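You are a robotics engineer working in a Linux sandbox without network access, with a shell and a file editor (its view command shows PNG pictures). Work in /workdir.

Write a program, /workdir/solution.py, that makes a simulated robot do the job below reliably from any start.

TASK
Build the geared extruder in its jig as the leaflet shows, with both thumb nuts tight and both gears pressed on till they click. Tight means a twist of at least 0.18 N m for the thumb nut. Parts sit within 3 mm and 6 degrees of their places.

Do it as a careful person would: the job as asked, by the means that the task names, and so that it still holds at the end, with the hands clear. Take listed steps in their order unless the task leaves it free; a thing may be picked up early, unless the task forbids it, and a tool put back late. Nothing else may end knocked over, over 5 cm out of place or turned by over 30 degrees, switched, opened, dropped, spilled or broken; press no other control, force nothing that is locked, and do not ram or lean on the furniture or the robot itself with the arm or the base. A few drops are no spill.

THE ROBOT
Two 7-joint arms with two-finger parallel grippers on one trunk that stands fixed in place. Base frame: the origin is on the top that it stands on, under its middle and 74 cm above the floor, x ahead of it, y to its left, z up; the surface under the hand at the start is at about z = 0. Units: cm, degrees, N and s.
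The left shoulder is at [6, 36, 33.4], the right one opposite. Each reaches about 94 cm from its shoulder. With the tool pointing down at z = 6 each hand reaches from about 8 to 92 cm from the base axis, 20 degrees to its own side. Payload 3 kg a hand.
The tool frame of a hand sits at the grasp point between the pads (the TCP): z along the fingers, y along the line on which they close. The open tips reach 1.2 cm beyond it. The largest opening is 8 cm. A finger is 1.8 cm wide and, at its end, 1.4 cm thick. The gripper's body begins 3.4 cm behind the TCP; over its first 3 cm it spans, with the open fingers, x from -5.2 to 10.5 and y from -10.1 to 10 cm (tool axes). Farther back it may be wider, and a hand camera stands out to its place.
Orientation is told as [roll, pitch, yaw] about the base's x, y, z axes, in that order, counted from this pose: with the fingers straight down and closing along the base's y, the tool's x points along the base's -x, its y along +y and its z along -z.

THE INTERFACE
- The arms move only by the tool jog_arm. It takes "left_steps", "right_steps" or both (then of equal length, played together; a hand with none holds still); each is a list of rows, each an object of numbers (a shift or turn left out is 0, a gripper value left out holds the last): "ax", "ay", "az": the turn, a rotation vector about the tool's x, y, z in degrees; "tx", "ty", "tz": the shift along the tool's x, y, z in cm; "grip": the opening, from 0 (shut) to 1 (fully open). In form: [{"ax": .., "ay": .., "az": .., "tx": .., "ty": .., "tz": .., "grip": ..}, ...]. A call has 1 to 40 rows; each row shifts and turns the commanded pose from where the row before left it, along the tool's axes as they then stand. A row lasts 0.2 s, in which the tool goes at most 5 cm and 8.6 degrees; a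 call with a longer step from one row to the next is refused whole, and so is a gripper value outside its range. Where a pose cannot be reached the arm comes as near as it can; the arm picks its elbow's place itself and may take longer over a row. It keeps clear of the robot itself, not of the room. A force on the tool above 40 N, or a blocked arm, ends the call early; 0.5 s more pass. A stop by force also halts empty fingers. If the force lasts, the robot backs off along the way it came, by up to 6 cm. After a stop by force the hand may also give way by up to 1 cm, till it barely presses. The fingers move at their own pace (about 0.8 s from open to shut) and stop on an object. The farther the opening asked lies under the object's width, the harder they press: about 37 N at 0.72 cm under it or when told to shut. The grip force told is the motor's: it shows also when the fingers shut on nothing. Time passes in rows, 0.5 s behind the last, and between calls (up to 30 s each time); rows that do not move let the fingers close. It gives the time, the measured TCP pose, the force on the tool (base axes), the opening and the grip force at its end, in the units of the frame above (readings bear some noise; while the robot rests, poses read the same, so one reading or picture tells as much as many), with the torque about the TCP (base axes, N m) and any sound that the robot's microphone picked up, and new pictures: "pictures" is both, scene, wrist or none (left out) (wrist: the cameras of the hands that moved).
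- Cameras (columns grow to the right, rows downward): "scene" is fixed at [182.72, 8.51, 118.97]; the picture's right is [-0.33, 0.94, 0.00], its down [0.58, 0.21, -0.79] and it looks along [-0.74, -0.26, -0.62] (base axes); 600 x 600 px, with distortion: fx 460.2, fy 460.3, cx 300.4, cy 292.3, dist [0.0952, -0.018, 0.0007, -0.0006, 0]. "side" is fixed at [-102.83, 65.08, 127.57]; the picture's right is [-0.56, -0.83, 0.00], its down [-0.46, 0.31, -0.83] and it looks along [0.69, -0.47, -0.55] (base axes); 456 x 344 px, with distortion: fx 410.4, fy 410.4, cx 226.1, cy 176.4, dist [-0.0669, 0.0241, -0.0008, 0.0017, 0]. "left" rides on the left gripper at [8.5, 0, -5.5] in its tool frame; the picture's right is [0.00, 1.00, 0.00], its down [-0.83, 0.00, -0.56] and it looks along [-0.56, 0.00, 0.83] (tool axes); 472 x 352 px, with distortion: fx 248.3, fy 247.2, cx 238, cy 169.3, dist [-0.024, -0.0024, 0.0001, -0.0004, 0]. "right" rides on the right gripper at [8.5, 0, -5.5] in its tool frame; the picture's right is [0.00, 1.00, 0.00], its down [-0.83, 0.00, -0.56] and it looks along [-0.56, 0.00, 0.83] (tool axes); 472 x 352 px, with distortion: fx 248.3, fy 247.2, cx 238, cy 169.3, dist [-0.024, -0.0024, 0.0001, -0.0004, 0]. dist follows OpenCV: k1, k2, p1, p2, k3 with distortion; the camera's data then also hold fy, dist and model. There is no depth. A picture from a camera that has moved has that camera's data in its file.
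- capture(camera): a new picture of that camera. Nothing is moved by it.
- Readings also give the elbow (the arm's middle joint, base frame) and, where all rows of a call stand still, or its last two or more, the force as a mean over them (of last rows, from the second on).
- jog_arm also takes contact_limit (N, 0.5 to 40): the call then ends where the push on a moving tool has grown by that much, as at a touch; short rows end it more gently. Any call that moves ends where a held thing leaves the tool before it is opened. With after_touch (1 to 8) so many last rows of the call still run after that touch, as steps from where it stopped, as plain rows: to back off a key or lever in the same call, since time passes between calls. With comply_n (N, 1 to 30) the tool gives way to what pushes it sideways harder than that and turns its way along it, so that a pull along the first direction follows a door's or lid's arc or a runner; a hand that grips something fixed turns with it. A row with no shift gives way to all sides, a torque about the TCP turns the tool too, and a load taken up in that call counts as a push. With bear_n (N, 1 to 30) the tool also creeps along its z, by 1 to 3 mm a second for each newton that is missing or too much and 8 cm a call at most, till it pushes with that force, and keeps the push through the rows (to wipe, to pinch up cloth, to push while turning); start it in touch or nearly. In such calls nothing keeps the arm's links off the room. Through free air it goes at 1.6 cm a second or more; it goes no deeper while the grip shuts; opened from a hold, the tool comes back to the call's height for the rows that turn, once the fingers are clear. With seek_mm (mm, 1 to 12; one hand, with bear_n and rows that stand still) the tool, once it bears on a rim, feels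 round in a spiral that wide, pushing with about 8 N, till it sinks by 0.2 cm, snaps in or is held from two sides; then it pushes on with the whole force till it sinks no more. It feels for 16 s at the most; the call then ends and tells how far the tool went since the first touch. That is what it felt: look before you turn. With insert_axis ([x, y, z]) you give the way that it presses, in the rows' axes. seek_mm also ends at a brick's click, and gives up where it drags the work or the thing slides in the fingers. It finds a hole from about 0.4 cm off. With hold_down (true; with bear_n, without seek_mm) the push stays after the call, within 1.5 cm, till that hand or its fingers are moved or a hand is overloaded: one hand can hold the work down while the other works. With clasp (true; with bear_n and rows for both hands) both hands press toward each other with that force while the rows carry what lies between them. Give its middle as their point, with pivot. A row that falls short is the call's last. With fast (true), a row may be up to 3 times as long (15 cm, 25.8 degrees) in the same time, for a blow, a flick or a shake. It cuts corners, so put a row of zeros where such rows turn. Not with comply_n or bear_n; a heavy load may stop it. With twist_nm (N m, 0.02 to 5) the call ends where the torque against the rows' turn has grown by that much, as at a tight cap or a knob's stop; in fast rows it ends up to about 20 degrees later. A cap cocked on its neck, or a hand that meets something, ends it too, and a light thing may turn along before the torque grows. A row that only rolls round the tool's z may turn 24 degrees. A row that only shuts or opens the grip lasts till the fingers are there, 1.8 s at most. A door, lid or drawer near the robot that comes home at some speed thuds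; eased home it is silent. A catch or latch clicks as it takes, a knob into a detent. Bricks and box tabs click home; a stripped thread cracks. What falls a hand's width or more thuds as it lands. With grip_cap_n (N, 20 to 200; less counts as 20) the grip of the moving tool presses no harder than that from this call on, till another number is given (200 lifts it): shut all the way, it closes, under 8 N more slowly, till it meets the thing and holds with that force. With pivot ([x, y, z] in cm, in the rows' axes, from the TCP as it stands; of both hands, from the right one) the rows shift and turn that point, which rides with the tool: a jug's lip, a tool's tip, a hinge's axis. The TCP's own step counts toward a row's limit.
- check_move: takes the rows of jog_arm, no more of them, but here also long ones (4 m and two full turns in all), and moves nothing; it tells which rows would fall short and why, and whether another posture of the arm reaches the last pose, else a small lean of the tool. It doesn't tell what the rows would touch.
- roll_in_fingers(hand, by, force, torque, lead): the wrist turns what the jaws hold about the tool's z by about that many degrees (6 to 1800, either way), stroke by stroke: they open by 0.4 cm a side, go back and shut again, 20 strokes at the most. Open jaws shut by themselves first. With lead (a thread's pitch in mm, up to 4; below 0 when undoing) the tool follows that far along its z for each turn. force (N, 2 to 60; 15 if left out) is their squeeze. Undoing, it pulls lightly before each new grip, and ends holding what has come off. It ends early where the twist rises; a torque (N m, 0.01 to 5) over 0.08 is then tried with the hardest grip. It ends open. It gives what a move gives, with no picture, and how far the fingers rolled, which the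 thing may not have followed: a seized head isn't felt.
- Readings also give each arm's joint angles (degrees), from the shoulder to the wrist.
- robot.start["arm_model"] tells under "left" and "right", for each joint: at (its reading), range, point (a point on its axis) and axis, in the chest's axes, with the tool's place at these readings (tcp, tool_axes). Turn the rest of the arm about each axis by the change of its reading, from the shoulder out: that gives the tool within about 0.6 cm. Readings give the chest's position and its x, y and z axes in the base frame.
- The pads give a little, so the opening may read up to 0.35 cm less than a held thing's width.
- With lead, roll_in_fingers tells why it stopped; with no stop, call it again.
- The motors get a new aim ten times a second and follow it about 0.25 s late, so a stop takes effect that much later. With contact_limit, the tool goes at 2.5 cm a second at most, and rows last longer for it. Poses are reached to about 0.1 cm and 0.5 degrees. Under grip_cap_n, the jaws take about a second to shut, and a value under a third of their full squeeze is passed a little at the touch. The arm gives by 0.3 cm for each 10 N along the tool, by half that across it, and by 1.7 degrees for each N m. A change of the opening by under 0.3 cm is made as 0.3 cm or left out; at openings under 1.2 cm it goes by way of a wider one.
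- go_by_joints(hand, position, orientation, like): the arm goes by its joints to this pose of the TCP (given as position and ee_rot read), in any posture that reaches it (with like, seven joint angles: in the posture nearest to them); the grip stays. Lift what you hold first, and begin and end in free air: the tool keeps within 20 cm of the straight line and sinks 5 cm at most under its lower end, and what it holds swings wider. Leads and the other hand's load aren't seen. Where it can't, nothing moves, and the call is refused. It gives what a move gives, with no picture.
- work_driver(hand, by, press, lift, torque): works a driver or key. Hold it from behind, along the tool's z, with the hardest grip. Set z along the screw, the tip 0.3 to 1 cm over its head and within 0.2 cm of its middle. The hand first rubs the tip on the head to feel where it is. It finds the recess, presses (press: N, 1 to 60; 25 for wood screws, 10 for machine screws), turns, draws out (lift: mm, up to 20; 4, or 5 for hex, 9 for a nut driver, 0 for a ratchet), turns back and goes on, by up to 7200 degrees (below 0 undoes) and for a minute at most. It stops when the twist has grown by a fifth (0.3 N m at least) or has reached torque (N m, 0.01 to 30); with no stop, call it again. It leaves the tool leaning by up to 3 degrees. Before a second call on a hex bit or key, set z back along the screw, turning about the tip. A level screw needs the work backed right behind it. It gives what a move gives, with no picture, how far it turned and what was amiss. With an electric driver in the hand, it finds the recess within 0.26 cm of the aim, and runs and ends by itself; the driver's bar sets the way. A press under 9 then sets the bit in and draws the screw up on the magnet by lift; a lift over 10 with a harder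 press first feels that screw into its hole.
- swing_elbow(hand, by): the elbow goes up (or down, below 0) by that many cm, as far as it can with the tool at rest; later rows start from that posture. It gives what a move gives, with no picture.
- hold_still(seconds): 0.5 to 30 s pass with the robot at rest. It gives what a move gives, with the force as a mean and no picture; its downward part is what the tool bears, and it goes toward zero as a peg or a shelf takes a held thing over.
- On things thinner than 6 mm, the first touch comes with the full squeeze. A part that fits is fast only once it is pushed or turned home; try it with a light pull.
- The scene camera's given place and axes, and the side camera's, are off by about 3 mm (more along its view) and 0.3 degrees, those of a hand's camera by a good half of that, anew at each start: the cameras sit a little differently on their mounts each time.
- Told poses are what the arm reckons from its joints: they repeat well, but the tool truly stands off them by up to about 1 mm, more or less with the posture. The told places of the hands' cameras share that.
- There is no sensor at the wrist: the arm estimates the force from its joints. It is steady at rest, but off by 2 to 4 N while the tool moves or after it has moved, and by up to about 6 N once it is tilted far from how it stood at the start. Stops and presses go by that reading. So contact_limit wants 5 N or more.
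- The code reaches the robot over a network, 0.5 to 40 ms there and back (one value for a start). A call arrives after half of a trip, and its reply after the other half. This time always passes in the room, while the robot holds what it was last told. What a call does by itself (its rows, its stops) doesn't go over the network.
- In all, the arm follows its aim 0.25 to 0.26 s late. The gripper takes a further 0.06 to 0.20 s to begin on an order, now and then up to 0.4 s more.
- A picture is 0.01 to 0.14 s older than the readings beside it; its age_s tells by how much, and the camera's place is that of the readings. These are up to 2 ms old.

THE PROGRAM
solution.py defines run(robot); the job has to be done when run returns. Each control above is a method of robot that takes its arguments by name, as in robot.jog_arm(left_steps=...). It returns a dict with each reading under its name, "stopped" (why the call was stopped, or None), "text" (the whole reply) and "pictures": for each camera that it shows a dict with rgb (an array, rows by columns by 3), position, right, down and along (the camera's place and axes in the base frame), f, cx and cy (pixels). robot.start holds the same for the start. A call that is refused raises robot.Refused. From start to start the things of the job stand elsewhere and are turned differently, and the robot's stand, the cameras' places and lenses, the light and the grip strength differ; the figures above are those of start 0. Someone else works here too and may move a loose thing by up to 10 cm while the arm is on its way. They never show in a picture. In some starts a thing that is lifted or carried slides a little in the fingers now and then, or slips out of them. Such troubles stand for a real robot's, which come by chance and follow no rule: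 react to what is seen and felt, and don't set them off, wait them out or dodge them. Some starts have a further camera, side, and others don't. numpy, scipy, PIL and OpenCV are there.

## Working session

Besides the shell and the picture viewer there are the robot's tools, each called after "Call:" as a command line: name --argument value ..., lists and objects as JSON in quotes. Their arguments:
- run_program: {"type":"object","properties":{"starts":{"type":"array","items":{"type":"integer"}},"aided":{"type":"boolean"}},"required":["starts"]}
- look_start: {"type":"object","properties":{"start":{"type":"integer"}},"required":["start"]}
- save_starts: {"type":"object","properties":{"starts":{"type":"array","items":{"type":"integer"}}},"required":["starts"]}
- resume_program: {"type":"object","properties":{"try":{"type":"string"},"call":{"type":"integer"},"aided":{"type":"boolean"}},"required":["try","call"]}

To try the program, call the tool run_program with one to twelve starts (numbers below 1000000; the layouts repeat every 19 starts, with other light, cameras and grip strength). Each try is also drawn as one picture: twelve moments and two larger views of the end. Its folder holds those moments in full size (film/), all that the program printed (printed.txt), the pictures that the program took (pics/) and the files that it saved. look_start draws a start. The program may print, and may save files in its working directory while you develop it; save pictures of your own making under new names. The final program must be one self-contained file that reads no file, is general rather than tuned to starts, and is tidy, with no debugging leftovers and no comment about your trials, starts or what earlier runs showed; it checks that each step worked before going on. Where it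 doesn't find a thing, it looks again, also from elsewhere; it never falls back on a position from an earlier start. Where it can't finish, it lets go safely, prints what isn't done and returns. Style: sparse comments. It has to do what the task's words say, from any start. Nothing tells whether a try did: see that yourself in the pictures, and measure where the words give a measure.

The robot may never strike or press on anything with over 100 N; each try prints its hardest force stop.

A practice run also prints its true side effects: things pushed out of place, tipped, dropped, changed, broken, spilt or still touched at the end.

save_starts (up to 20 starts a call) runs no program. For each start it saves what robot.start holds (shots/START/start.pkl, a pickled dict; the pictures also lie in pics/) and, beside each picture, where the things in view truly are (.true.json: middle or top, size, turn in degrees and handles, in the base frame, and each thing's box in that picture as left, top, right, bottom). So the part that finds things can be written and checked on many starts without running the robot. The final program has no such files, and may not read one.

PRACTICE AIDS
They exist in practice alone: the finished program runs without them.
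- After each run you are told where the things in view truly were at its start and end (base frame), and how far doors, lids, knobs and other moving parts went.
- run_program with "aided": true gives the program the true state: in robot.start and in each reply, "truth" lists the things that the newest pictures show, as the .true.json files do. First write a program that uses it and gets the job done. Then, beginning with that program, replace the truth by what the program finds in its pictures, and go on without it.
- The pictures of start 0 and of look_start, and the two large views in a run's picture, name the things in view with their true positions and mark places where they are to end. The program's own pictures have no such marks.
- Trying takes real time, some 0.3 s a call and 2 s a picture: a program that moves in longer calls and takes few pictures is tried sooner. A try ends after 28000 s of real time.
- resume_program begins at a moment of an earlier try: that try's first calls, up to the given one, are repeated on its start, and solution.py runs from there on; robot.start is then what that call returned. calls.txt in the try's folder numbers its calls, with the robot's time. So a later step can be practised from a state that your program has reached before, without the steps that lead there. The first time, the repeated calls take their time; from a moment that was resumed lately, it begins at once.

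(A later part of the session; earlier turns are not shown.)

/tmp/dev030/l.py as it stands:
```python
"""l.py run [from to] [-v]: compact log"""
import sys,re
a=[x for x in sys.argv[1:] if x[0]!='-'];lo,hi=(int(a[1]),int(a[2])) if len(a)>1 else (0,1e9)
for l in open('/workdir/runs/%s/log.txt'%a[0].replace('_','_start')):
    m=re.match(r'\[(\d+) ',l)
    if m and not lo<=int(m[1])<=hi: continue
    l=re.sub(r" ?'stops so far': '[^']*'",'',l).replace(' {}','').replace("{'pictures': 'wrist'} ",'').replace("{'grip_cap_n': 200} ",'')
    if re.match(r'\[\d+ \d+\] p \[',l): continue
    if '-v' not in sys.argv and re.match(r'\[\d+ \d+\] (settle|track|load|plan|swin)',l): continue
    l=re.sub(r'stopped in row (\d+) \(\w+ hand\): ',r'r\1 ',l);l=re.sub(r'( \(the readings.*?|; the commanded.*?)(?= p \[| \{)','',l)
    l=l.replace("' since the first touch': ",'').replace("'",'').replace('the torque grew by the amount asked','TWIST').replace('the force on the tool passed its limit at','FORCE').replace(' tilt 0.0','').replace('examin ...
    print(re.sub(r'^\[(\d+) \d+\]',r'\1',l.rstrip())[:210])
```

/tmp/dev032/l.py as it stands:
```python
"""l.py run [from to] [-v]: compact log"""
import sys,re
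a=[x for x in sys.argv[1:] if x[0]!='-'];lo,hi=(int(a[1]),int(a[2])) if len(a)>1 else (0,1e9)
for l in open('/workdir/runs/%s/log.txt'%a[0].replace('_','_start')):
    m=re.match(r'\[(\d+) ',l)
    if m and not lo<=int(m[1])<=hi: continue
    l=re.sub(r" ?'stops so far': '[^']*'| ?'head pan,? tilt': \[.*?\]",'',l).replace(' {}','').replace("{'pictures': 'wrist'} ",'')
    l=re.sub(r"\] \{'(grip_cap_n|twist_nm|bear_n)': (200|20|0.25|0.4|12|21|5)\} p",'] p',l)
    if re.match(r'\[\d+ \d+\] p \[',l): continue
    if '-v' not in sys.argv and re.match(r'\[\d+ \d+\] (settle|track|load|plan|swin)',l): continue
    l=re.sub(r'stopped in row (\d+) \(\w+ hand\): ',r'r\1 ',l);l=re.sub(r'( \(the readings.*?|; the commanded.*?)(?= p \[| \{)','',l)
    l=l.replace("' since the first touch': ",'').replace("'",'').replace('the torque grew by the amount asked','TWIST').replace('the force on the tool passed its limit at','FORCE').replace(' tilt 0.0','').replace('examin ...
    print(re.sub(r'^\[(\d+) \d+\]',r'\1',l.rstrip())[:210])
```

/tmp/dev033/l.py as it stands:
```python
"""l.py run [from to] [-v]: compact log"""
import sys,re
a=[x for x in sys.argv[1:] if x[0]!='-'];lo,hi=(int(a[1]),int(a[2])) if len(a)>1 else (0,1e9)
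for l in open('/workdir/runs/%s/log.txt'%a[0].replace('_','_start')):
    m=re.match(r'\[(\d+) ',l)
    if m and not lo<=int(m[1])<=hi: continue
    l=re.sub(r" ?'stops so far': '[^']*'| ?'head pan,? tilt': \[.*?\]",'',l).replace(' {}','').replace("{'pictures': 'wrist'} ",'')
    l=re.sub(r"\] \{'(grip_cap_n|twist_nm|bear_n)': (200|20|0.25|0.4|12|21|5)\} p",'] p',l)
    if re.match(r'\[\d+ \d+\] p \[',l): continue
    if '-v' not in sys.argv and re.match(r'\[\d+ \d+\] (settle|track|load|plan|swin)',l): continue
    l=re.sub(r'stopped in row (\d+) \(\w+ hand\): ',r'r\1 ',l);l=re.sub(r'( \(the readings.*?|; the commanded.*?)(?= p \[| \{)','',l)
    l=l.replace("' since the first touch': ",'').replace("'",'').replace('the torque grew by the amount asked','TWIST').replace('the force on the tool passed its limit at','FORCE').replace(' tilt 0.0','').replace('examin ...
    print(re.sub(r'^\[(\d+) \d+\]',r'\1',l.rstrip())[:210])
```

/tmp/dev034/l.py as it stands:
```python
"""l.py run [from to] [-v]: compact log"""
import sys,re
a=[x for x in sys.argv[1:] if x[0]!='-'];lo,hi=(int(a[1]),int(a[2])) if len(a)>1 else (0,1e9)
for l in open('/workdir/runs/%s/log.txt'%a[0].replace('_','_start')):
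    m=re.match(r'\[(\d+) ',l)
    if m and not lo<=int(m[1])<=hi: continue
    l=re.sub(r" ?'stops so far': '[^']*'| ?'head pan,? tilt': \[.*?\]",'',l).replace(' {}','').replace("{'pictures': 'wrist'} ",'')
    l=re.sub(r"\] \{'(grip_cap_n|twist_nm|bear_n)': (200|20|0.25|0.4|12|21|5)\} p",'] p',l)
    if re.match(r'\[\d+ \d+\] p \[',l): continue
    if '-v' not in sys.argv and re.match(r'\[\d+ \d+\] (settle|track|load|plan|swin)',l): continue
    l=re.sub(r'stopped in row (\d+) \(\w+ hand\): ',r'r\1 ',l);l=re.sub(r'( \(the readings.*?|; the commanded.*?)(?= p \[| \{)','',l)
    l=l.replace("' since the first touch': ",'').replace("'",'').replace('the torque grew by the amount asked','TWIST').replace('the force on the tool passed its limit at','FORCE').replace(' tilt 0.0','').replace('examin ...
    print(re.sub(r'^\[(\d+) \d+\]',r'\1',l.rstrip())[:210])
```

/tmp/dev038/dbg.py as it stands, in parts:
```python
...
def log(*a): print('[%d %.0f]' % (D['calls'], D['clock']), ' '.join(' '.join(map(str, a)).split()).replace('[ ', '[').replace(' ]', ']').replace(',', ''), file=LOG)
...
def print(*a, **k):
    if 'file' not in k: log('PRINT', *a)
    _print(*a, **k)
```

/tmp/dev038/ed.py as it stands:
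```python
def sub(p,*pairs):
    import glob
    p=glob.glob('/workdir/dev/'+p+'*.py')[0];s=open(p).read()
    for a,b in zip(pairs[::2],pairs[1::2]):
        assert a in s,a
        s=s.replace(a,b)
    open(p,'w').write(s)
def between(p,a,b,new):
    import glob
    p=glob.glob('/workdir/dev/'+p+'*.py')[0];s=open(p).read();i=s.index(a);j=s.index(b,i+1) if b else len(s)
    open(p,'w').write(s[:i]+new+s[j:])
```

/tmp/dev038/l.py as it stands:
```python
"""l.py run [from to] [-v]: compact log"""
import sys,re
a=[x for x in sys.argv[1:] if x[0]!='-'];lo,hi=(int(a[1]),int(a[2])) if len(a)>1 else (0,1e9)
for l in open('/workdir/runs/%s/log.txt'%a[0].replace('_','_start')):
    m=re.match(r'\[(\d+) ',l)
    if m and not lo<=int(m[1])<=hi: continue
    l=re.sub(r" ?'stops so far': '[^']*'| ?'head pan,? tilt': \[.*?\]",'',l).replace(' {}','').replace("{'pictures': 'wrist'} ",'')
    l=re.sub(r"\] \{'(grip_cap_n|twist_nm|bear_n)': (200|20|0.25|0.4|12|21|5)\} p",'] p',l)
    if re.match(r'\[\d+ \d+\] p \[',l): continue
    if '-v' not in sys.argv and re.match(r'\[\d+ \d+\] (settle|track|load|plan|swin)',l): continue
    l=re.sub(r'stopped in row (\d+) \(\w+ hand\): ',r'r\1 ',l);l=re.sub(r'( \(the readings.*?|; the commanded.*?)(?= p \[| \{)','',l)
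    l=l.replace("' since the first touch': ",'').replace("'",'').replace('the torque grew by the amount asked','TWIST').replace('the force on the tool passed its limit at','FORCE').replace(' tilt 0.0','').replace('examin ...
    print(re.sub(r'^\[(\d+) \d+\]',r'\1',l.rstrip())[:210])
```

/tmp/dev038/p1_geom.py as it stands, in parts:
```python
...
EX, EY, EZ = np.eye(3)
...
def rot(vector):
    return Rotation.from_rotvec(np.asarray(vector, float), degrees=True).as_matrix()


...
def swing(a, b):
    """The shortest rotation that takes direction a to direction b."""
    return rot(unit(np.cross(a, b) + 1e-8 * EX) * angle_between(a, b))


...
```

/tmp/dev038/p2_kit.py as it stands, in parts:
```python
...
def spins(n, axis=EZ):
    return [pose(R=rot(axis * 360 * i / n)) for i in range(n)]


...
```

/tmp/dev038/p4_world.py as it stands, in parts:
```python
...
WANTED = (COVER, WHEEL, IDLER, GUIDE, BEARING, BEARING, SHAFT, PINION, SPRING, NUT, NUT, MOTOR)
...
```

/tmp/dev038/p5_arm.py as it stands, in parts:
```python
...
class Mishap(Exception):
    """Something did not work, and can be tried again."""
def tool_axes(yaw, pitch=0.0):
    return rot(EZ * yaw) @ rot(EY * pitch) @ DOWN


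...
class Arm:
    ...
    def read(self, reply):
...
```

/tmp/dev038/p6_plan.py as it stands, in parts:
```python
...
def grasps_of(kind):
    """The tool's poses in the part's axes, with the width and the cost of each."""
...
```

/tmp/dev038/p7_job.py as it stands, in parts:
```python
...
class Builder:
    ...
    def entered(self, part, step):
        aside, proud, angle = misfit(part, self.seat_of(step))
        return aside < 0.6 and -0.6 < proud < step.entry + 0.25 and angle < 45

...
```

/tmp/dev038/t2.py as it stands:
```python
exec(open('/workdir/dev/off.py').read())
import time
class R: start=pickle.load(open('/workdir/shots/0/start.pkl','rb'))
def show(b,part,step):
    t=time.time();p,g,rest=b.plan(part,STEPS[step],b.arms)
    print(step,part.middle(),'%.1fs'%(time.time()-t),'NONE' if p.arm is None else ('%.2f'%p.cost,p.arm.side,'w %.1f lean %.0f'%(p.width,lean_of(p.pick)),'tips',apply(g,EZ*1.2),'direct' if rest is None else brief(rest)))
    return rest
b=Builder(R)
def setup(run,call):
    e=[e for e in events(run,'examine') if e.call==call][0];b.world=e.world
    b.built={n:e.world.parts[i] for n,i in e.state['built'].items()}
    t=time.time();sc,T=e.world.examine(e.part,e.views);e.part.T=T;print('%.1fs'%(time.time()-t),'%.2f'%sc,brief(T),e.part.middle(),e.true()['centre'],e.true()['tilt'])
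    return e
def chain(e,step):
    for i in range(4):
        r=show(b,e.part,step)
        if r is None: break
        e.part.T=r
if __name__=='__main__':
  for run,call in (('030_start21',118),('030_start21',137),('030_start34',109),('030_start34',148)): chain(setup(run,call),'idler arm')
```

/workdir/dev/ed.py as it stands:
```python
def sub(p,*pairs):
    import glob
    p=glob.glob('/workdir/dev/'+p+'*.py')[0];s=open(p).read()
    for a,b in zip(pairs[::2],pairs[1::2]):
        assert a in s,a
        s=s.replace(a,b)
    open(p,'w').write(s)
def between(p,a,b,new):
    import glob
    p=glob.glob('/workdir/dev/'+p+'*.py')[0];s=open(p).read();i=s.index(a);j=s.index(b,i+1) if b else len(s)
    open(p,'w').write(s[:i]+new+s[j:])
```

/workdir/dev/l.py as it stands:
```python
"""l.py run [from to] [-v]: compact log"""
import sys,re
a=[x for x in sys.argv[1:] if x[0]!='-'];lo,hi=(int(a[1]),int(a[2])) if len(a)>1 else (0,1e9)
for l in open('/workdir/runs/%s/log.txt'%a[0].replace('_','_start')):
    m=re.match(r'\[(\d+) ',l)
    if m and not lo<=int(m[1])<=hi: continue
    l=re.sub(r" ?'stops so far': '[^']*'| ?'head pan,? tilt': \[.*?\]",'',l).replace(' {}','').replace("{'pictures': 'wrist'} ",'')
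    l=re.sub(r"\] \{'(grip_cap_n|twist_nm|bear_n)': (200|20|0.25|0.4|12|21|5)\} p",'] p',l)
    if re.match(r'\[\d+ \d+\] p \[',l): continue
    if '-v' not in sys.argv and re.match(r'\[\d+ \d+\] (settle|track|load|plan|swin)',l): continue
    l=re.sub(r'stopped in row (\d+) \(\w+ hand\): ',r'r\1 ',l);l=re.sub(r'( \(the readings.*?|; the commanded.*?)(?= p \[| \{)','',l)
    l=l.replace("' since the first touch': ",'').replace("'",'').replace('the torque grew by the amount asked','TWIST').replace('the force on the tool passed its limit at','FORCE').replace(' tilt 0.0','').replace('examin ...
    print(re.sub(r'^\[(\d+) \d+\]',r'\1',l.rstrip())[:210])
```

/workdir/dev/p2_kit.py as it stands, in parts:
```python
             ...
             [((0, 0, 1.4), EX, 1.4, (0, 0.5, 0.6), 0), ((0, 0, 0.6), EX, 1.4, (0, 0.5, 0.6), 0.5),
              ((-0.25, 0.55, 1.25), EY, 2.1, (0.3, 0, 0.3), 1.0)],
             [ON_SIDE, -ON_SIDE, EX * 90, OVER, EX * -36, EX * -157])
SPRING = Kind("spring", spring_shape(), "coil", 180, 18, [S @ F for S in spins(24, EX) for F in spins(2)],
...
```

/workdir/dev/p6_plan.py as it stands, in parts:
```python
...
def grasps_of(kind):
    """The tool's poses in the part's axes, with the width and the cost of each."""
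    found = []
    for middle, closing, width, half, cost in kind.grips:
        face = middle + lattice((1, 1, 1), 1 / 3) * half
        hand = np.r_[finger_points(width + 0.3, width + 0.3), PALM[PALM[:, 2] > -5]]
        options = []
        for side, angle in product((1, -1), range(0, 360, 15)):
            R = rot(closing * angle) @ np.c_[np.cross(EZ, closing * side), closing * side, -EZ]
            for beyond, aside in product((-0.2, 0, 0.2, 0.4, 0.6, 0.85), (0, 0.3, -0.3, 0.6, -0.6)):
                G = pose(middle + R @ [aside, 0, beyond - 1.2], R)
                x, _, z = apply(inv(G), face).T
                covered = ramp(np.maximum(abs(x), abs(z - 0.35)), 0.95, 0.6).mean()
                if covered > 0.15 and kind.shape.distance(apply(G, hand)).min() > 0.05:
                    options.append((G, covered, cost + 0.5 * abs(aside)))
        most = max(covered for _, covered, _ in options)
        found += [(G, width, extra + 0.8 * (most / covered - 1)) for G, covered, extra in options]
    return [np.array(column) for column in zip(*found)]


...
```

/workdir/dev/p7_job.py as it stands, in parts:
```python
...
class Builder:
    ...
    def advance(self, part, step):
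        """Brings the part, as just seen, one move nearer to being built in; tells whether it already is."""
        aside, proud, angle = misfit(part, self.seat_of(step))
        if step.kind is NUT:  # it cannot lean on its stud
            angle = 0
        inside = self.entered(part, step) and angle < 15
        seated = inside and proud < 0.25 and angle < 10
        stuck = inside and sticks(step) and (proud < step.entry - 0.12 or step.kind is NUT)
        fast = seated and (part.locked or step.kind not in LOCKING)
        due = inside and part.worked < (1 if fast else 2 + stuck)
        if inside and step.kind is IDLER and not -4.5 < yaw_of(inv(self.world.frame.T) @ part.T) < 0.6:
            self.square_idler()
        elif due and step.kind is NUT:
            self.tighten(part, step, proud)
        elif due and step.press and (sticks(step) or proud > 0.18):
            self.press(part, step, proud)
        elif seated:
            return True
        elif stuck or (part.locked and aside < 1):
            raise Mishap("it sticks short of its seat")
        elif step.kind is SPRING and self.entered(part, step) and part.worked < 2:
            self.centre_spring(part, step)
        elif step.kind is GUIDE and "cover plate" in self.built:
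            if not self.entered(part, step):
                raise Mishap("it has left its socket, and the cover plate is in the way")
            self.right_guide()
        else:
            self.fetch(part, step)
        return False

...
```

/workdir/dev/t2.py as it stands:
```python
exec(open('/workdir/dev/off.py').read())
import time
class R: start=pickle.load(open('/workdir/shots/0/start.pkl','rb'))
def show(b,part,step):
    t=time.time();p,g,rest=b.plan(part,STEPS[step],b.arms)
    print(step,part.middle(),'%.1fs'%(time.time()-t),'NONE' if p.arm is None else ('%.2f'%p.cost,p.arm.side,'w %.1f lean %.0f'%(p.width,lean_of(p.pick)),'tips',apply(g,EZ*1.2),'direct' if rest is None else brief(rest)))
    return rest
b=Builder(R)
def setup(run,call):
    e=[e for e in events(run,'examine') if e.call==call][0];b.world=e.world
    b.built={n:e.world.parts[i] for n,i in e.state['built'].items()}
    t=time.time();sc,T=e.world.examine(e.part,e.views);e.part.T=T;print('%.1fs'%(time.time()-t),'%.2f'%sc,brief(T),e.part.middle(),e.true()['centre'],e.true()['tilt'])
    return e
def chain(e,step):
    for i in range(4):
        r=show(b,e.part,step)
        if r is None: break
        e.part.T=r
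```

```bash
cd /workdir && python3 dev/l.py 038_72 255 300 | head -30; for s in 75 76 78 79; do echo == $s; n=$(grep -n "left its socket" runs/038_start$s/log.txt | head -1 | sed 's/.*\[\([0-9]*\) .*/\1/'); python3 dev/l.py 038_$s $((n-1)) 2000 | grep -v "^.* p \[" | grep "ex \|PRINT\|>>" | head -16; done
```

```text
259 DROP spring [45.87 7.45 11.54]
260 PRINT spring: it slipped out of the fingers
260 >> recover
261 {heard: thud} p [45.88 7.44 11.53] F [0.0 -2.2 0.2] Tz -0.18 gap 0.59
262 {heard: thud thud thud thud} p [45.85 7.41 15.02] F [0.3 -1.2 -1.1] Tz -0.28 gap 0.59
268 ex spring 0.43 [44.32 5.96 3.7] yaw 0.0 tilt 90.0 | true [118.8 55.1 -72.9] yaw 0.0 tilt 90 err [-74.48 -49.14 76.6]
268 >> search
272 spot spring 0.00 None
280 spot spring 0.00 None
288 spot spring 0.02 [48.24 -14.99 1.37] yaw 91.3 tilt 22.1
296 spot spring 0.00 None
296 PRINT spring: it is not to be seen
296 >> recover
299 >> search
== 75
595 ex filament guide 0.60 [46.06 8.89 4.81] yaw -36.4 tilt 139.5 | true [46.0 8.9 3.8] yaw 180.0 tilt 27 err [-0.07 -1.03 0.57]
595 PRINT filament guide: it has left its socket and the cover plate is in the way
595 >> recover
602 ex filament guide 0.55 [45.72 8.09 3.51] yaw 178.0 tilt 30.1 | true [46.0 8.9 3.8] yaw 180.0 tilt 27 err [-0.12 -0.78 0.82]
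602 PRINT filament guide: it has left its socket and the cover plate is in the way
602 >> recover
609 ex filament guide 0.57 [45.93 8. 3.01] yaw -0.5 tilt 24.7 | true [46.0 8.9 3.8] yaw 180.0 tilt 27 err [-0.04 -0.02 -0.1]
609 >> right_guide
621 ex filament guide 0.50 [46.02 8.1 3.04] yaw -1.5 | true [46.0 8.7 4.0] yaw 180.0 tilt 0 err [0.04 -0.08 0.04]
622 PRINT The extruder is built.
622 PRINT built 12
== 76
758 ex filament guide 0.66 [45.96 8.06 3.22] yaw 179.8 tilt 27.8 | true [46.0 9.0 3.8] yaw -180.0 tilt 27 err [-0.06 -0.92 0.54]
758 PRINT filament guide: it has left its socket and the cover plate is in the way
758 >> recover
765 ex filament guide 0.61 [45.62 7.99 3.32] yaw 178.8 tilt 32.2 | true [46.0 9.0 3.8] yaw -180.0 tilt 27 err [-0.21 -0.95 0.63]
765 PRINT filament guide: it has left its socket and the cover plate is in the way
765 >> recover
772 ex filament guide 0.66 [45.96 8.16 3.21] yaw 179.3 tilt 24.8 | true [46.0 9.0 3.8] yaw -180.0 tilt 27 err [-0.07 -0.89 0.53]
772 PRINT filament guide: it has left its socket and the cover plate is in the way
772 >> recover
779 ex filament guide 0.60 [45.99 8.18 3.11] yaw -0.2 tilt 23.4 | true [46.0 9.0 3.8] yaw -180.0 tilt 27 err [-0.02 0.05 0.02]
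779 >> right_guide
791 ex filament guide 0.64 [45.94 8.24 3.03] yaw -1.9 | true [46.0 8.7 4.0] yaw -180.0 tilt 0 err [-0.04 0.05 0.03]
792 PRINT The extruder is built.
792 PRINT built 12
== 78
616 ex filament guide 0.59 [45.71 8.12 3.2] yaw -178.1 tilt 28.2 | true [45.8 9.1 3.8] yaw -180.0 tilt 29 err [-0.06 -0.97 0.52]
616 PRINT filament guide: it has left its socket and the cover plate is in the way
616 >> recover
623 ex filament guide 0.56 [46.27 8.48 3.64] yaw 1.9 tilt 30.0 | true [45.8 9.1 3.8] yaw -180.0 tilt 29 err [0.43 0.32 0.45]
623 PRINT filament guide: it has left its socket and the cover plate is in the way
623 >> recover
630 ex filament guide 0.46 [45.78 8.06 3.48] yaw -1.0 tilt 36.0 | true [45.8 9.1 3.8] yaw -180.0 tilt 29 err [0. -0.04 0.19]
630 >> right_guide
642 ex filament guide 0.38 [45.78 8.29 3.01] yaw -1.5 | true [45.9 8.8 4.0] yaw -180.0 tilt 0 err [-0.11 0.01 0.01]
643 PRINT The extruder is built.
643 PRINT built 12
== 79
739 ex filament guide 0.63 [45.94 8.2 3.21] yaw 180.0 tilt 26.0 | true [46.0 9.1 3.8] yaw 180.0 tilt 27 err [-0.04 -0.93 0.54]
739 PRINT filament guide: it has left its socket and the cover plate is in the way
739 >> recover
746 ex filament guide 0.59 [45.63 8.31 2.95] yaw -4.3 tilt 21.2
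746 >> right_guide
759 ex filament guide 0.45 [45.98 8.3 3.09] yaw -1.6 | true [46.0 8.8 4.0] yaw 180.0 tilt 0 err [-0. 0.02 0.09]
760 PRINT The extruder is built.
760 PRINT built 12
```

```bash
cd /workdir && grep -n -A8 "^def swing\|^def spins" dev/p1_geom.py && cat > /tmp/e.py <<'E'
exec(open('dev/ed.py').read())
sub('p6','''        for side, angle in product((1, -1), range(0, 360, 15)):
            R = rot(closing * angle) @ np.c_[np.cross(EZ, closing * side), closing * side, -EZ]''','''        for yaw, angle in product((0, 180), range(0, 360, 15)):
            R = rot(closing * angle) @ swing(EY, closing) @ tool_axes(yaw)''')
sub('p2','''              ((-0.25, 0.55, 1.25), EY, 2.1, (0.3, 0, 0.3), 1.0)],''','''              ((-0.25, 0.55, 1.25), EY, 2.1, (0.3, 0, 0.3), 1.0)]
             + [((-0.25, 1.0, 1.24), S[:3, 0], 0.85, (0, 0.4, 0), 6) for S in spins(8, EY)[:4]],''')
sub('p7','''            if not self.entered(part, step):
                raise Mishap("it has left''','''            if aside > 1.5:
                raise Mishap("it has left''')
E
python3 /tmp/e.py; cat > /tmp/v.py <<'E'
exec(open('/workdir/dev/t2.py').read())
for k in WANTED: print(k.name,len(grasps_of(k)[0]))
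for c in (268,290):
    e=setup('038_start88',c)
    chain(e,'filament guide')
E
python3 /tmp/v.py
```

```text
68:def swing(a, b):
69-    """The shortest rotation that takes direction a to direction b."""
70-    return rot(unit(np.cross(a, b) + 1e-8 * EX) * angle_between(a, b))
71-
72-
73-def best_of(scored):
74-    return max(scored, key=lambda item: item[0], default=(0.0, None))
75-
76-
cover plate 4786
large gear 1532
idler arm 4157
filament guide 4870
bearing 1292
bearing 1292
drive shaft 2256
small gear 1568
spring 2748
thumb nut 1342
thumb nut 1342
motor 4220
14.6s 0.58 [46.56  8.16  3.66] yaw -30.0 tilt 57.3 [45.85  8.29  4.52] [45.8, 8.4, 4.5] 61
filament guide [45.85  8.29  4.52] 108.2s ('26.75', 'left', 'w 0.8 lean 34', 'tips', array([0.01, 0.85, 1.24]), '[33.27 -5.22  1.3 ] yaw 30.0 tilt 90.0')
filament guide [33.77 -6.08  1.82] 8.0s ('7.87', 'left', 'w 1.4 lean 30', 'tips', array([-0.  ,  0.02,  1.76]), '[24.3  -0.86  0.8 ] yaw -120.0 tilt 0.0')
filament guide [24.75 -1.12  1.8 ] 0.1s ('0.56', 'left', 'w 1.4 lean 0', 'tips', array([ 0.  , -0.25,  1.5 ]), 'direct')
14.4s 0.51 [46.77  8.54  3.89] yaw -25.8 tilt 71.7 [45.91  8.4   4.61] [45.8, 8.4, 4.5] 61
filament guide [45.91  8.4   4.61] 102.1s ('26.46', 'left', 'w 0.8 lean 19', 'tips', array([0.01, 0.85, 1.24]), '[33.27 -5.22  1.3 ] yaw 30.0 tilt 90.0')
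filament guide [33.77 -6.08  1.82] 7.8s ('7.87', 'left', 'w 1.4 lean 30', 'tips', array([-0.  ,  0.02,  1.76]), '[24.3  -0.86  0.8 ] yaw -120.0 tilt 0.0')
filament guide [24.75 -1.12  1.8 ] 0.1s ('0.56', 'left', 'w 1.4 lean 0', 'tips', array([ 0.  , -0.25,  1.5 ]), 'direct')
```

```bash
cd /workdir && python3 dev/mk.py final && rm -rf /tmp/dev039 && cp -r dev /tmp/dev039 && grep -c "DROP\|log.txt\|truth" solution.py
```

```text
1854 lines
loads; undefined: set()
0
```

Call:
run_program --starts '[112,113,114,115,116,117,118,119,120,121,122,123]'

```text
start 112: the program ran to its end; ended at 1443 s after 537 calls; force stops 0; side effects: none; picture: runs/039_start112/film.png
truly, at the start (base frame, cm): extruder motor middle [54.0, 14.6, 4.0], turned -95.0 degrees; sealed bearing middle [75.7, -3.0, 2.0], turned -180.0 degrees; drive shaft middle [64.2, -3.0, 3.4], turned -180.0 degrees; idler arm middle [58.7, -12.2, 1.8], turned -10.0 degrees; sealed bearing middle [70.2, -3.0, 2.0], turned -180.0 degrees; idler spring middle [79.1, -9.3, 1.4], turned 96.0 degrees; filament guide middle [68.6, 11.6, 1.8], turned -37.0 degrees; cover plate middle [47.7, -9.0, 2.1], turned -180.0 degrees; thumb nut middle [35.5, -11.4, 1.6], turned -99.0 degrees; thumb nut middle [15.9, -13.8, 1.6], turned 84.0 degrees; small gear middle [37.6, -0.3, 1.9], turned -109.0 degrees; large gear middle [17.0, 6.9, 1.9], turned -86.0 degrees; extruder leaflet middle [49.8, -30.7, 13.3], turned 179.0 degrees; extruder frame middle [47.7, 6.0, 3.6], turned -180.0 degrees; extruder kit board middle [47.7, -1.5, 1.0], turned -180.0 degrees
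truly, at the end (base frame, cm): extruder motor middle [51.0, 6.0, 4.5], turned 0.0 degrees; sealed bearing middle [44.5, 6.0, 4.2], turned 103.0 degrees; drive shaft middle [46.5, 6.0, 5.5], turned -106.0 degrees; idler arm middle [44.2, 6.8, 4.0], turned 177.0 degrees; idler spring middle [42.2, 8.1, 3.6], turned 0.0 degrees; filament guide middle [46.0, 8.8, 4.0], turned -180.0 degrees; cover plate middle [47.8, 6.0, 5.5], turned 180.0 degrees; thumb nut middle [41.3, 6.0, 6.6], turned 158.0 degrees; thumb nut middle [54.4, 6.0, 6.6], turned 30.0 degrees; small gear middle [51.0, 6.0, 7.0], turned 0.0 degrees; large gear middle [46.5, 6.0, 7.0], turned 26.0 degrees; extruder leaflet middle [49.8, -30.7, 13.3], turned 179.0 degrees
second thumb nut: the arm did not get there (None)
The extruder is built.

start 113: the program ran to its end; ended at 1408 s after 554 calls; force stops 0; side effects: none; picture: runs/039_start113/film.png
truly, at the start (base frame, cm): extruder motor middle [53.0, 14.3, 4.0], turned -41.0 degrees; sealed bearing middle [75.7, -3.0, 2.0], turned -180.0 degrees; drive shaft middle [64.2, -3.0, 3.4], turned -180.0 degrees; idler arm middle [76.4, 8.6, 2.6], turned -146.0 degrees; sealed bearing middle [70.2, -3.0, 2.0], turned -180.0 degrees; idler spring middle [76.8, -9.6, 1.4], turned -6.0 degrees; filament guide middle [59.8, 1.0, 1.8], turned -128.0 degrees; cover plate middle [47.7, -9.0, 2.1], turned -180.0 degrees; thumb nut middle [59.9, 6.7, 1.6], turned -89.0 degrees; thumb nut middle [38.3, -14.2, 1.6], turned 170.0 degrees; small gear middle [32.3, -6.4, 1.9], turned 93.0 degrees; large gear middle [19.9, -7.0, 1.9], turned 162.0 degrees; extruder leaflet middle [45.6, -31.3, 13.3], turned 180.0 degrees; extruder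 kit board middle [47.7, -1.5, 1.0], turned -180.0 degrees; extruder frame middle [47.7, 6.0, 3.6], turned -180.0 degrees
truly, at the end (base frame, cm): extruder motor middle [51.0, 5.9, 4.5], turned 0.0 degrees; sealed bearing middle [44.4, 6.0, 4.2], turned 118.0 degrees; drive shaft middle [46.5, 5.9, 5.5], turned -102.0 degrees; idler arm middle [44.0, 6.7, 4.0], turned 179.0 degrees; idler spring middle [42.2, 7.9, 3.6], turned 0.0 degrees; filament guide middle [45.9, 8.7, 4.0], turned -180.0 degrees; cover plate middle [47.8, 5.9, 5.5], turned -180.0 degrees; thumb nut middle [41.2, 6.0, 6.6], turned -110.0 degrees; thumb nut middle [54.3, 6.0, 6.6], turned 70.0 degrees; small gear middle [51.0, 5.9, 7.0], turned -157.0 degrees; large gear middle [46.5, 5.9, 7.0], turned -71.0 degrees; extruder leaflet middle [45.6, -31.3, 13.3], turned 180.0 degrees
spring: it slipped out of the fingers
The extruder is built.

start 114: the program ran to its end; ended at 1454 s after 564 calls; force stops 0; side effects: none; picture: runs/039_start114/film.png
truly, at the start (base frame, cm): extruder motor middle [72.5, 13.0, 4.0], turned -129.0 degrees; sealed bearing middle [75.7, -3.0, 2.0], turned 180.0 degrees; drive shaft middle [64.2, -3.0, 3.4], turned 180.0 degrees; idler arm middle [73.0, -14.5, 1.8], turned 103.0 degrees; sealed bearing middle [70.2, -3.0, 2.0], turned 180.0 degrees; idler spring middle [77.8, 6.7, 1.4], turned -98.0 degrees; cover plate middle [47.7, -9.0, 2.1], turned -180.0 degrees; thumb nut middle [14.9, 1.4, 1.6], turned 125.0 degrees; thumb nut middle [22.8, -0.8, 1.6], turned 141.0 degrees; small gear middle [15.5, -12.4, 1.9], turned 83.0 degrees; large gear middle [29.5, -10.7, 1.9], turned -111.0 degrees; extruder leaflet middle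 [47.5, -30.2, 13.3], turned 180.0 degrees; extruder frame middle [47.7, 6.0, 3.6], turned -180.0 degrees; extruder kit board middle [47.7, -1.5, 1.0], turned -180.0 degrees
truly, at the end (base frame, cm): extruder motor middle [51.0, 6.1, 4.5], turned -91.0 degrees; sealed bearing middle [44.5, 6.1, 4.2], turned 105.0 degrees; drive shaft middle [46.5, 6.0, 5.5], turned -109.0 degrees; idler arm middle [44.1, 6.8, 4.0], turned 179.0 degrees; sealed bearing middle [46.5, 6.0, 3.4], turned -121.0 degrees; idler spring middle [42.2, 8.0, 3.6], turned 0.0 degrees; filament guide middle [46.0, 8.8, 4.0], turned 180.0 degrees; cover plate middle [47.8, 6.0, 5.5], turned 180.0 degrees; thumb nut middle [54.4, 6.0, 6.6], turned 131.0 degrees; thumb nut middle [41.3, 6.0, 6.6], turned 170.0 degrees; small gear middle [51.0, 6.1, 7.0], turned -1.0 degrees; large gear middle [46.5, 6.0, 7.0], turned 156.0 degrees; extruder leaflet middle [47.5, -30.2, 13.3], turned 180.0 degrees
The extruder is built.

start 115: the program ran to its end; ended at 1401 s after 535 calls; force stops 0; side effects: none; picture: runs/039_start115/film.png
truly, at the start (base frame, cm): extruder motor middle [40.8, -2.3, 4.0], turned -130.0 degrees; sealed bearing middle [75.7, -3.0, 2.0], turned 180.0 degrees; drive shaft middle [64.2, -3.0, 3.4], turned 180.0 degrees; idler arm middle [64.6, -10.2, 1.8], turned 173.0 degrees; sealed bearing middle [70.2, -3.0, 2.0], turned 180.0 degrees; idler spring middle [80.3, -12.2, 1.4], turned -8.0 degrees; filament guide middle [67.5, 14.6, 1.8], turned 55.0 degrees; cover plate middle [47.7, -9.0, 2.1], turned -180.0 degrees; thumb nut middle [25.7, 11.4, 1.6], turned 50.0 degrees; thumb nut middle [55.2, 13.9, 1.6], turned 146.0 degrees;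 small gear middle [46.3, -16.8, 1.9], turned 135.0 degrees; large gear middle [33.9, 12.0, 1.9], turned -109.0 degrees; extruder leaflet middle [50.7, -30.4, 13.3], turned -178.0 degrees; extruder kit board middle [47.7, -1.5, 1.0], turned -180.0 degrees; extruder frame middle [47.7, 6.0, 3.6], turned -180.0 degrees; blue network lead middle [93.0, 12.8, 0.3]
truly, at the end (base frame, cm): extruder motor middle [51.0, 5.8, 4.5], turned 0.0 degrees; sealed bearing middle [44.4, 5.9, 4.2], turned 104.0 degrees; drive shaft middle [46.5, 6.0, 5.5], turned -107.0 degrees; idler arm middle [44.0, 6.7, 4.0], turned -179.0 degrees; sealed bearing middle [46.5, 6.0, 3.4], turned -117.0 degrees; idler spring middle [42.1, 8.0, 3.6], turned 0.0 degrees; filament guide middle [46.0, 8.7, 4.0], turned 180.0 degrees; cover plate middle [47.7, 5.9, 5.5], turned 180.0 degrees; thumb nut middle [54.4, 5.9, 6.6], turned 90.0 degrees; thumb nut middle [41.3, 6.0, 6.6], turned -149.0 degrees; small gear middle [51.0, 5.8, 7.0], turned -129.0 degrees; large gear middle [46.5, 6.0, 7.0], turned -20.0 degrees; extruder leaflet middle [50.7, -30.4, 13.3], turned -178.0 degrees
The extruder is built.

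start 116: the program ran to its end; ended at 1519 s after 575 calls; force stops 0; side effects: none; picture: runs/039_start116/film.png
truly, at the start (base frame, cm): extruder motor middle [60.6, -10.5, 4.0], turned -153.0 degrees; sealed bearing middle [75.7, -3.0, 2.0], turned 180.0 degrees; drive shaft middle [64.2, -3.0, 3.4], turned 180.0 degrees; idler arm middle [80.8, 3.1, 1.8], turned 154.0 degrees; sealed bearing middle [70.2, -3.0, 2.0], turned 180.0 degrees; idler spring middle [52.8, 13.0, 1.4], turned -93.0 degrees; filament guide middle [76.0, -11.9, 1.8], turned -158.0 degrees; cover plate middle [47.7, -9.0, 2.1], turned -180.0 degrees; thumb nut middle [42.8, -16.2, 1.6], turned -103.0 degrees; thumb nut middle [19.8, 11.5, 1.6], turned -120.0 degrees; small gear middle [20.1, 6.1, 1.9], turned -83.0 degrees; large gear middle [31.7, -5.6, 1.9], turned 44.0 degrees; extruder leaflet middle [47.7, -29.5, 13.3], turned 180.0 degrees; extruder frame middle [47.7, 6.0, 3.6], turned -180.0 degrees; extruder kit board middle [47.7, -1.5, 1.0], turned -180.0 degrees
truly, at the end (base frame, cm): extruder motor middle [50.9, 6.0, 4.5], turned -90.0 degrees; sealed bearing middle [44.3, 6.1, 4.2], turned 107.0 degrees; drive shaft middle [46.4, 6.0, 5.5], turned -104.0 degrees; idler arm middle [44.0, 6.8, 4.0], turned -179.0 degrees; sealed bearing middle [46.5, 6.0, 3.4], turned -114.0 degrees; idler spring middle [42.1, 8.0, 3.6], turned 0.0 degrees; filament guide middle [45.9, 8.8, 4.0], turned -180.0 degrees; cover plate middle [47.7, 6.0, 5.5], turned 180.0 degrees; thumb nut middle [54.3, 6.1, 6.6], turned 142.0 degrees; thumb nut middle [41.2, 6.1, 6.6], turned -94.0 degrees; small gear middle [50.9, 6.0, 7.0], turned 160.0 degrees;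 large gear middle [46.4, 6.0, 7.0], turned -109.0 degrees; extruder leaflet middle [47.7, -29.5, 13.3], turned 180.0 degrees
The extruder is built.

start 117: the program ran to its end; ended at 1353 s after 513 calls; force stops 0; side effects: none; picture: runs/039_start117/film.png
truly, at the start (base frame, cm): extruder motor middle [69.6, -15.2, 4.0], turned -33.0 degrees; sealed bearing middle [75.7, -3.0, 2.0], turned -180.0 degrees; drive shaft middle [64.2, -3.0, 3.4], turned 180.0 degrees; idler arm middle [79.3, 14.2, 1.8], turned 123.0 degrees; sealed bearing middle [70.2, -3.0, 2.0], turned -180.0 degrees; idler spring middle [56.0, 0.5, 1.4], turned 63.0 degrees; filament guide middle [46.0, -14.9, 1.8], turned -123.0 degrees; cover plate middle [47.7, -9.0, 2.1], turned -180.0 degrees; thumb nut middle [14.6, 10.9, 1.6], turned 42.0 degrees; thumb nut middle [24.2, -16.6, 1.6], turned -136.0 degrees; small gear middle [41.1, -3.1, 1.9], turned 45.0 degrees; large gear middle [13.5, -8.4, 1.8], turned 71.0 degrees; extruder leaflet middle [46.1, -30.7, 13.3], turned -178.0 degrees; extruder frame middle [47.7, 6.0, 3.6], turned -180.0 degrees; extruder kit board middle [47.7, -1.5, 1.0], turned -180.0 degrees; blue network lead middle [93.0, 12.8, 0.3]
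truly, at the end (base frame, cm): extruder motor middle [50.8, 6.0, 4.5], turned 90.0 degrees; sealed bearing middle [44.3, 6.1, 4.2], turned 103.0 degrees; drive shaft middle [46.3, 6.1, 5.5], turned -100.0 degrees; idler arm middle [44.0, 6.9, 4.0], turned 178.0 degrees; sealed bearing middle [46.3, 6.0, 3.4], turned -124.0 degrees; idler spring middle [42.0, 8.2, 3.6], turned 0.0 degrees; filament guide middle [45.8, 8.8, 4.0], turned 180.0 degrees; cover plate middle [47.5, 6.1, 5.5], turned 179.0 degrees; thumb nut middle [41.1, 6.1, 6.6], turned 59.0 degrees; thumb nut middle [54.2, 6.1, 6.6], turned -81.0 degrees; small gear middle [50.9, 6.0, 7.0], turned -32.0 degrees; large gear middle [46.3, 6.1, 7.0], turned -71.0 degrees; extruder leaflet middle [46.1, -30.7, 13.3], turned -178.0 degrees
The extruder is built.

start 118: the program ran to its end; ended at 1344 s after 525 calls; force stops 0; side effects: none; picture: runs/039_start118/film.png
truly, at the start (base frame, cm): extruder motor middle [59.5, -10.0, 4.0], turned 158.0 degrees; sealed bearing middle [75.7, -3.0, 2.0], turned -180.0 degrees; drive shaft middle [64.2, -3.0, 3.4], turned -180.0 degrees; idler arm middle [78.0, -15.2, 1.8], turned -130.0 degrees; sealed bearing middle [70.2, -3.0, 2.0], turned -180.0 degrees; idler spring middle [65.9, -11.0, 1.4], turned -15.0 degrees; filament guide middle [85.1, 0.3, 1.0], turned -64.0 degrees; cover plate middle [47.7, -9.0, 2.1], turned -180.0 degrees; thumb nut middle [32.1, 13.3, 1.6], turned 163.0 degrees; thumb nut middle [42.9, -14.6, 1.6], turned -97.0 degrees; small gear middle [19.8, -14.9, 1.9], turned -129.0 degrees; large gear middle [44.3, 14.9, 1.9], turned 16.0 degrees; extruder leaflet middle [44.4, -30.3, 13.3], turned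 180.0 degrees; extruder frame middle [47.7, 6.0, 3.6], turned -180.0 degrees; extruder kit board middle [47.7, -1.5, 1.0], turned -180.0 degrees
truly, at the end (base frame, cm): extruder motor middle [51.1, 5.9, 4.5], turned -90.0 degrees; sealed bearing middle [44.4, 6.0, 4.2], turned 116.0 degrees; drive shaft middle [46.6, 5.9, 5.5], turned -89.0 degrees; idler arm middle [44.1, 6.7, 4.0], turned 180.0 degrees; sealed bearing middle [46.6, 6.0, 3.4], turned -124.0 degrees; idler spring middle [42.2, 8.0, 3.6], turned 0.0 degrees; filament guide middle [46.0, 8.7, 4.0], turned 180.0 degrees; cover plate middle [47.8, 6.0, 5.5], turned 180.0 degrees; thumb nut middle [41.3, 6.0, 6.6], turned -163.0 degrees; thumb nut middle [54.4, 6.0, 6.6], turned 151.0 degrees; small gear middle [51.1, 5.9, 7.0], turned 0.0 degrees; large gear middle [46.6, 5.9, 7.0], turned 91.0 degrees; extruder leaflet middle [44.4, -30.3, 13.3], turned 180.0 degrees
The extruder is built.

start 119: the program ran to its end; ended at 1870 s after 734 calls; force stops 0; side effects: none; picture: runs/039_start119/film.png
truly, at the start (base frame, cm): extruder motor middle [52.4, 15.0, 4.0], turned -69.0 degrees; sealed bearing middle [75.7, -3.0, 2.0], turned 180.0 degrees; drive shaft middle [64.2, -3.0, 3.4], turned 180.0 degrees; idler arm middle [84.8, 7.5, 1.2], turned -19.0 degrees; sealed bearing middle [70.2, -3.0, 2.0], turned 180.0 degrees; idler spring middle [66.1, 10.1, 1.7], turned -74.0 degrees; filament guide middle [65.5, -10.5, 1.8], turned -146.0 degrees; cover plate middle [47.7, -9.0, 2.1], turned -180.0 degrees; thumb nut middle [27.9, -1.3, 1.6], turned 172.0 degrees; thumb nut middle [37.9, 13.4, 1.6], turned -28.0 degrees; small gear middle [30.8, -8.0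, 1.9], turned -78.0 degrees; large gear middle [18.2, 13.0, 1.9], turned -87.0 degrees; extruder leaflet middle [47.4, -29.9, 13.3], turned -179.0 degrees; extruder kit board middle [47.7, -1.5, 1.0], turned -180.0 degrees; extruder frame middle [47.7, 6.0, 3.6], turned -180.0 degrees
truly, at the end (base frame, cm): extruder motor middle [51.0, 6.0, 4.5], turned 0.0 degrees; sealed bearing middle [44.5, 6.0, 4.2], turned 90.0 degrees; drive shaft middle [46.4, 6.0, 5.5], turned -82.0 degrees; idler arm middle [44.1, 6.8, 4.0], turned 178.0 degrees; idler spring middle [42.1, 8.1, 3.6], turned -180.0 degrees; filament guide middle [46.0, 8.8, 4.0], turned 180.0 degrees; cover plate middle [47.8, 6.0, 5.5], turned 180.0 degrees; thumb nut middle [54.3, 6.0, 6.6], turned 71.0 degrees; thumb nut middle [41.2, 6.0, 6.6], turned 31.0 degrees; small gear middle [51.0, 6.1, 7.0], turned 68.0 degrees; large gear middle [46.4, 6.0, 7.0], turned -80.0 degrees; extruder leaflet middle [47.5, -32.1, 13.3], turned -176.0 degrees
drive shaft: it slipped out of the fingers
idler bearing: it slipped out of the fingers
small gear: it slipped out of the fingers
The extruder is built.

start 120: the program ran to its end; ended at 1389 s after 542 calls; force stops 0; side effects: none; picture: runs/039_start120/film.png
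truly, at the start (base frame, cm): extruder motor middle [65.6, 12.3, 4.0], turned -95.0 degrees; sealed bearing middle [75.7, -3.0, 2.0], turned -180.0 degrees; drive shaft middle [64.2, -3.0, 3.4], turned -180.0 degrees; idler arm middle [58.0, 15.0, 1.8], turned 10.0 degrees; sealed bearing middle [70.2, -3.0, 2.0], turned -180.0 degrees; idler spring middle [61.8, 0.1, 1.4], turned -6.0 degrees; filament guide middle [60.5, -13.2, 1.8], turned -123.0 degrees; cover plate middle [47.7, -9.0, 2.1], turned -180.0 degrees; thumb nut middle [42.0, -2.8, 1.6], turned -112.0 degrees; thumb nut middle [36.1, -14.4, 1.6], turned 47.0 degrees; small gear middle [52.8, 13.9, 1.9], turned -46.0 degrees; large gear middle [19.1, -8.3, 1.9], turned 145.0 degrees; extruder leaflet middle [50.0, -31.6, 13.3], turned -180.0 degrees; extruder frame middle [47.7, 6.0, 3.6], turned -180.0 degrees; extruder kit board middle [47.7, -1.5, 1.0], turned -180.0 degrees
truly, at the end (base frame, cm): extruder motor middle [50.8, 6.1, 4.5], turned 0.0 degrees; drive shaft middle [46.4, 6.1, 5.5], turned -103.0 degrees; idler arm middle [44.0, 6.8, 4.0], turned 179.0 degrees; idler spring middle [42.0, 8.0, 3.6], turned 0.0 degrees; filament guide middle [45.8, 8.9, 4.0], turned 180.0 degrees; cover plate middle [47.6, 6.2, 5.5], turned 180.0 degrees; thumb nut middle [41.1, 6.1, 6.6], turned -56.0 degrees; thumb nut middle [54.2, 6.1, 6.6], turned -55.0 degrees; small gear middle [50.8, 6.1, 7.0], turned 27.0 degrees; large gear middle [46.4, 6.1, 7.0], turned -99.0 degrees; extruder leaflet middle [50.0, -31.6, 13.3], turned -180.0 degrees
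The extruder is built.

start 121: the program ran to its end; ended at 1507 s after 577 calls; force stops 0; side effects: none; picture: runs/039_start121/film.png
truly, at the start (base frame, cm): extruder motor middle [84.6, -7.0, 3.6], turned 152.0 degrees; sealed bearing middle [75.7, -3.0, 2.0], turned -180.0 degrees; drive shaft middle [64.2, -3.0, 3.4], turned -180.0 degrees; idler arm middle [63.2, -9.7, 1.8], turned -167.0 degrees; sealed bearing middle [70.2, -3.0, 2.0], turned -180.0 degrees; idler spring middle [43.6, 0.1, 1.4], turned -131.0 degrees; filament guide middle [55.4, 13.6, 1.8], turned 105.0 degrees; cover plate middle [47.7, -9.0, 2.1], turned -180.0 degrees; thumb nut middle [58.3, -6.4, 1.6], turned 103.0 degrees; thumb nut middle [35.8, 1.2, 1.6], turned -91.0 degrees; small gear middle [35.8, -17.0, 1.9], turned -175.0 degrees; large gear middle [17.8, 12.5, 1.9], turned 15.0 degrees; extruder leaflet middle [45.7, -31.0, 13.3], turned -180.0 degrees; extruder kit board middle [47.7, -1.5, 1.0], turned -180.0 degrees; extruder frame middle [47.7, 6.0, 3.6], turned -180.0 degrees; blue network lead middle [93.0, 12.9, 0.3]
truly, at the end (base frame, cm): extruder motor middle [51.0, 5.9, 4.5], turned 1.0 degrees; sealed bearing middle [44.4, 5.9, 4.2], turned 106.0 degrees; drive shaft middle [46.5, 5.9, 5.5], turned 105.0 degrees; idler arm middle [44.0, 6.7, 4.0], turned 180.0 degrees; sealed bearing middle [46.5, 6.0, 3.4], turned 97.0 degrees; idler spring middle [42.1, 7.9, 3.6], turned 0.0 degrees; filament guide middle [45.9, 8.7, 4.0], turned 180.0 degrees; cover plate middle [47.8, 5.9, 5.5], turned -180.0 degrees; thumb nut middle [54.3, 5.9, 6.6], turned 167.0 degrees; thumb nut middle [41.2, 6.0, 6.6], turned -4.0 degrees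; small gear middle [51.0, 5.9, 7.0], turned -66.0 degrees; large gear middle [46.5, 5.9, 7.0], turned 101.0 degrees; extruder leaflet middle [45.7, -31.0, 13.3], turned -180.0 degrees
The extruder is built.

start 122: the program ran to its end; ended at 1569 s after 602 calls; force stops 0; side effects: none; picture: runs/039_start122/film.png
truly, at the start (base frame, cm): extruder motor middle [78.6, 11.4, 4.0], turned 132.0 degrees; sealed bearing middle [75.7, -3.0, 2.0], turned 180.0 degrees; drive shaft middle [64.2, -3.0, 3.4], turned 180.0 degrees; idler arm middle [85.2, -4.9, 1.0], turned 3.0 degrees; sealed bearing middle [70.2, -3.0, 2.0], turned 180.0 degrees; idler spring middle [45.8, 11.0, 1.4], turned 175.0 degrees; filament guide middle [54.7, -3.8, 1.8], turned -39.0 degrees; cover plate middle [47.7, -9.0, 2.1], turned -180.0 degrees; thumb nut middle [37.2, -13.2, 1.6], turned 0.0 degrees; thumb nut middle [38.4, -2.1, 1.6], turned -145.0 degrees; small gear middle [39.1, 13.8, 1.9], turned 11.0 degrees; large gear middle [17.1, 2.8, 1.9], turned 166.0 degrees; extruder leaflet middle [46.3, -31.0, 13.3], turned 179.0 degrees; extruder frame middle [47.7, 6.0, 3.6], turned -180.0 degrees; extruder kit board middle [47.7, -1.5, 1.0], turned -180.0 degrees
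truly, at the end (base frame, cm): extruder motor middle [50.9, 6.2, 4.5], turned -180.0 degrees; sealed bearing middle [44.3, 6.1, 4.2], turned 102.0 degrees; drive shaft middle [46.4, 6.1, 5.5], turned -102.0 degrees; idler arm middle [44.0, 6.9, 4.0], turned 179.0 degrees; sealed bearing middle [46.4, 6.1, 3.4], turned -105.0 degrees; idler spring middle [42.0, 8.2, 3.6], turned -180.0 degrees; filament guide middle [45.8, 8.9, 4.0], turned -180.0 degrees; cover plate middle [47.7, 6.2, 5.5], turned -180.0 degrees; thumb nut middle [54.2, 6.2, 6.6], turned -94.0 degrees; thumb nut middle [41.1, 6.2, 6.6], turned -96.0 degrees; small gear middle [50.9, 6.2, 7.0], turned -99.0 degrees; large gear middle [46.4, 6.1, 7.0], turned -47.0 degrees; extruder leaflet middle [46.3, -31.0, 13.3], turned 179.0 degrees
The extruder is built.

start 123: the program ran to its end; ended at 1397 s after 541 calls; force stops 0; side effects: none; picture: runs/039_start123/film.png
truly, at the start (base frame, cm): extruder motor middle [57.3, -2.7, 4.0], turned 100.0 degrees; sealed bearing middle [75.7, -3.0, 2.0], turned -180.0 degrees; drive shaft middle [64.2, -3.0, 3.4], turned 180.0 degrees; idler arm middle [85.0, -7.1, 1.0], turned -162.0 degrees; sealed bearing middle [70.2, -3.0, 2.0], turned -180.0 degrees; idler spring middle [76.5, 0.5, 1.4], turned 163.0 degrees; filament guide middle [80.3, 8.5, 1.8], turned 59.0 degrees; cover plate middle [47.7, -9.0, 2.1], turned -180.0 degrees; thumb nut middle [35.3, -8.7, 1.6], turned 169.0 degrees; thumb nut middle [37.9, -1.2, 1.6], turned -80.0 degrees; small gear middle [43.7, 13.6, 1.9], turned 4.0 degrees; large gear middle [16.6, 11.2, 1.9], turned -84.0 degrees; extruder leaflet middle [44.9, -31.1, 13.3], turned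 -180.0 degrees; extruder frame middle [47.7, 6.0, 3.6], turned -180.0 degrees; extruder kit board middle [47.7, -1.5, 1.0], turned -180.0 degrees; blue network lead middle [93.0, 12.8, 0.3]
truly, at the end (base frame, cm): extruder motor middle [51.0, 5.9, 4.5], turned 180.0 degrees; sealed bearing middle [44.5, 5.9, 4.2], turned 117.0 degrees; drive shaft middle [46.5, 5.9, 5.5], turned -106.0 degrees; idler arm middle [44.1, 6.7, 4.0], turned 179.0 degrees; sealed bearing middle [46.5, 5.9, 3.4], turned -116.0 degrees; idler spring middle [42.2, 8.0, 3.6], turned 180.0 degrees; filament guide middle [46.0, 8.7, 4.0], turned 180.0 degrees; cover plate middle [47.9, 5.9, 5.5], turned 180.0 degrees; thumb nut middle [54.4, 5.9, 6.6], turned -128.0 degrees; thumb nut middle [41.3, 5.9, 6.6], turned -32.0 degrees; small gear middle [51.0, 5.9, 7.0], turned -66.0 degrees; large gear middle [46.5, 5.9, 7.0], turned 154.0 degrees; extruder leaflet middle [44.9, -31.1, 13.3], turned -180.0 degrees
The extruder is built.
```

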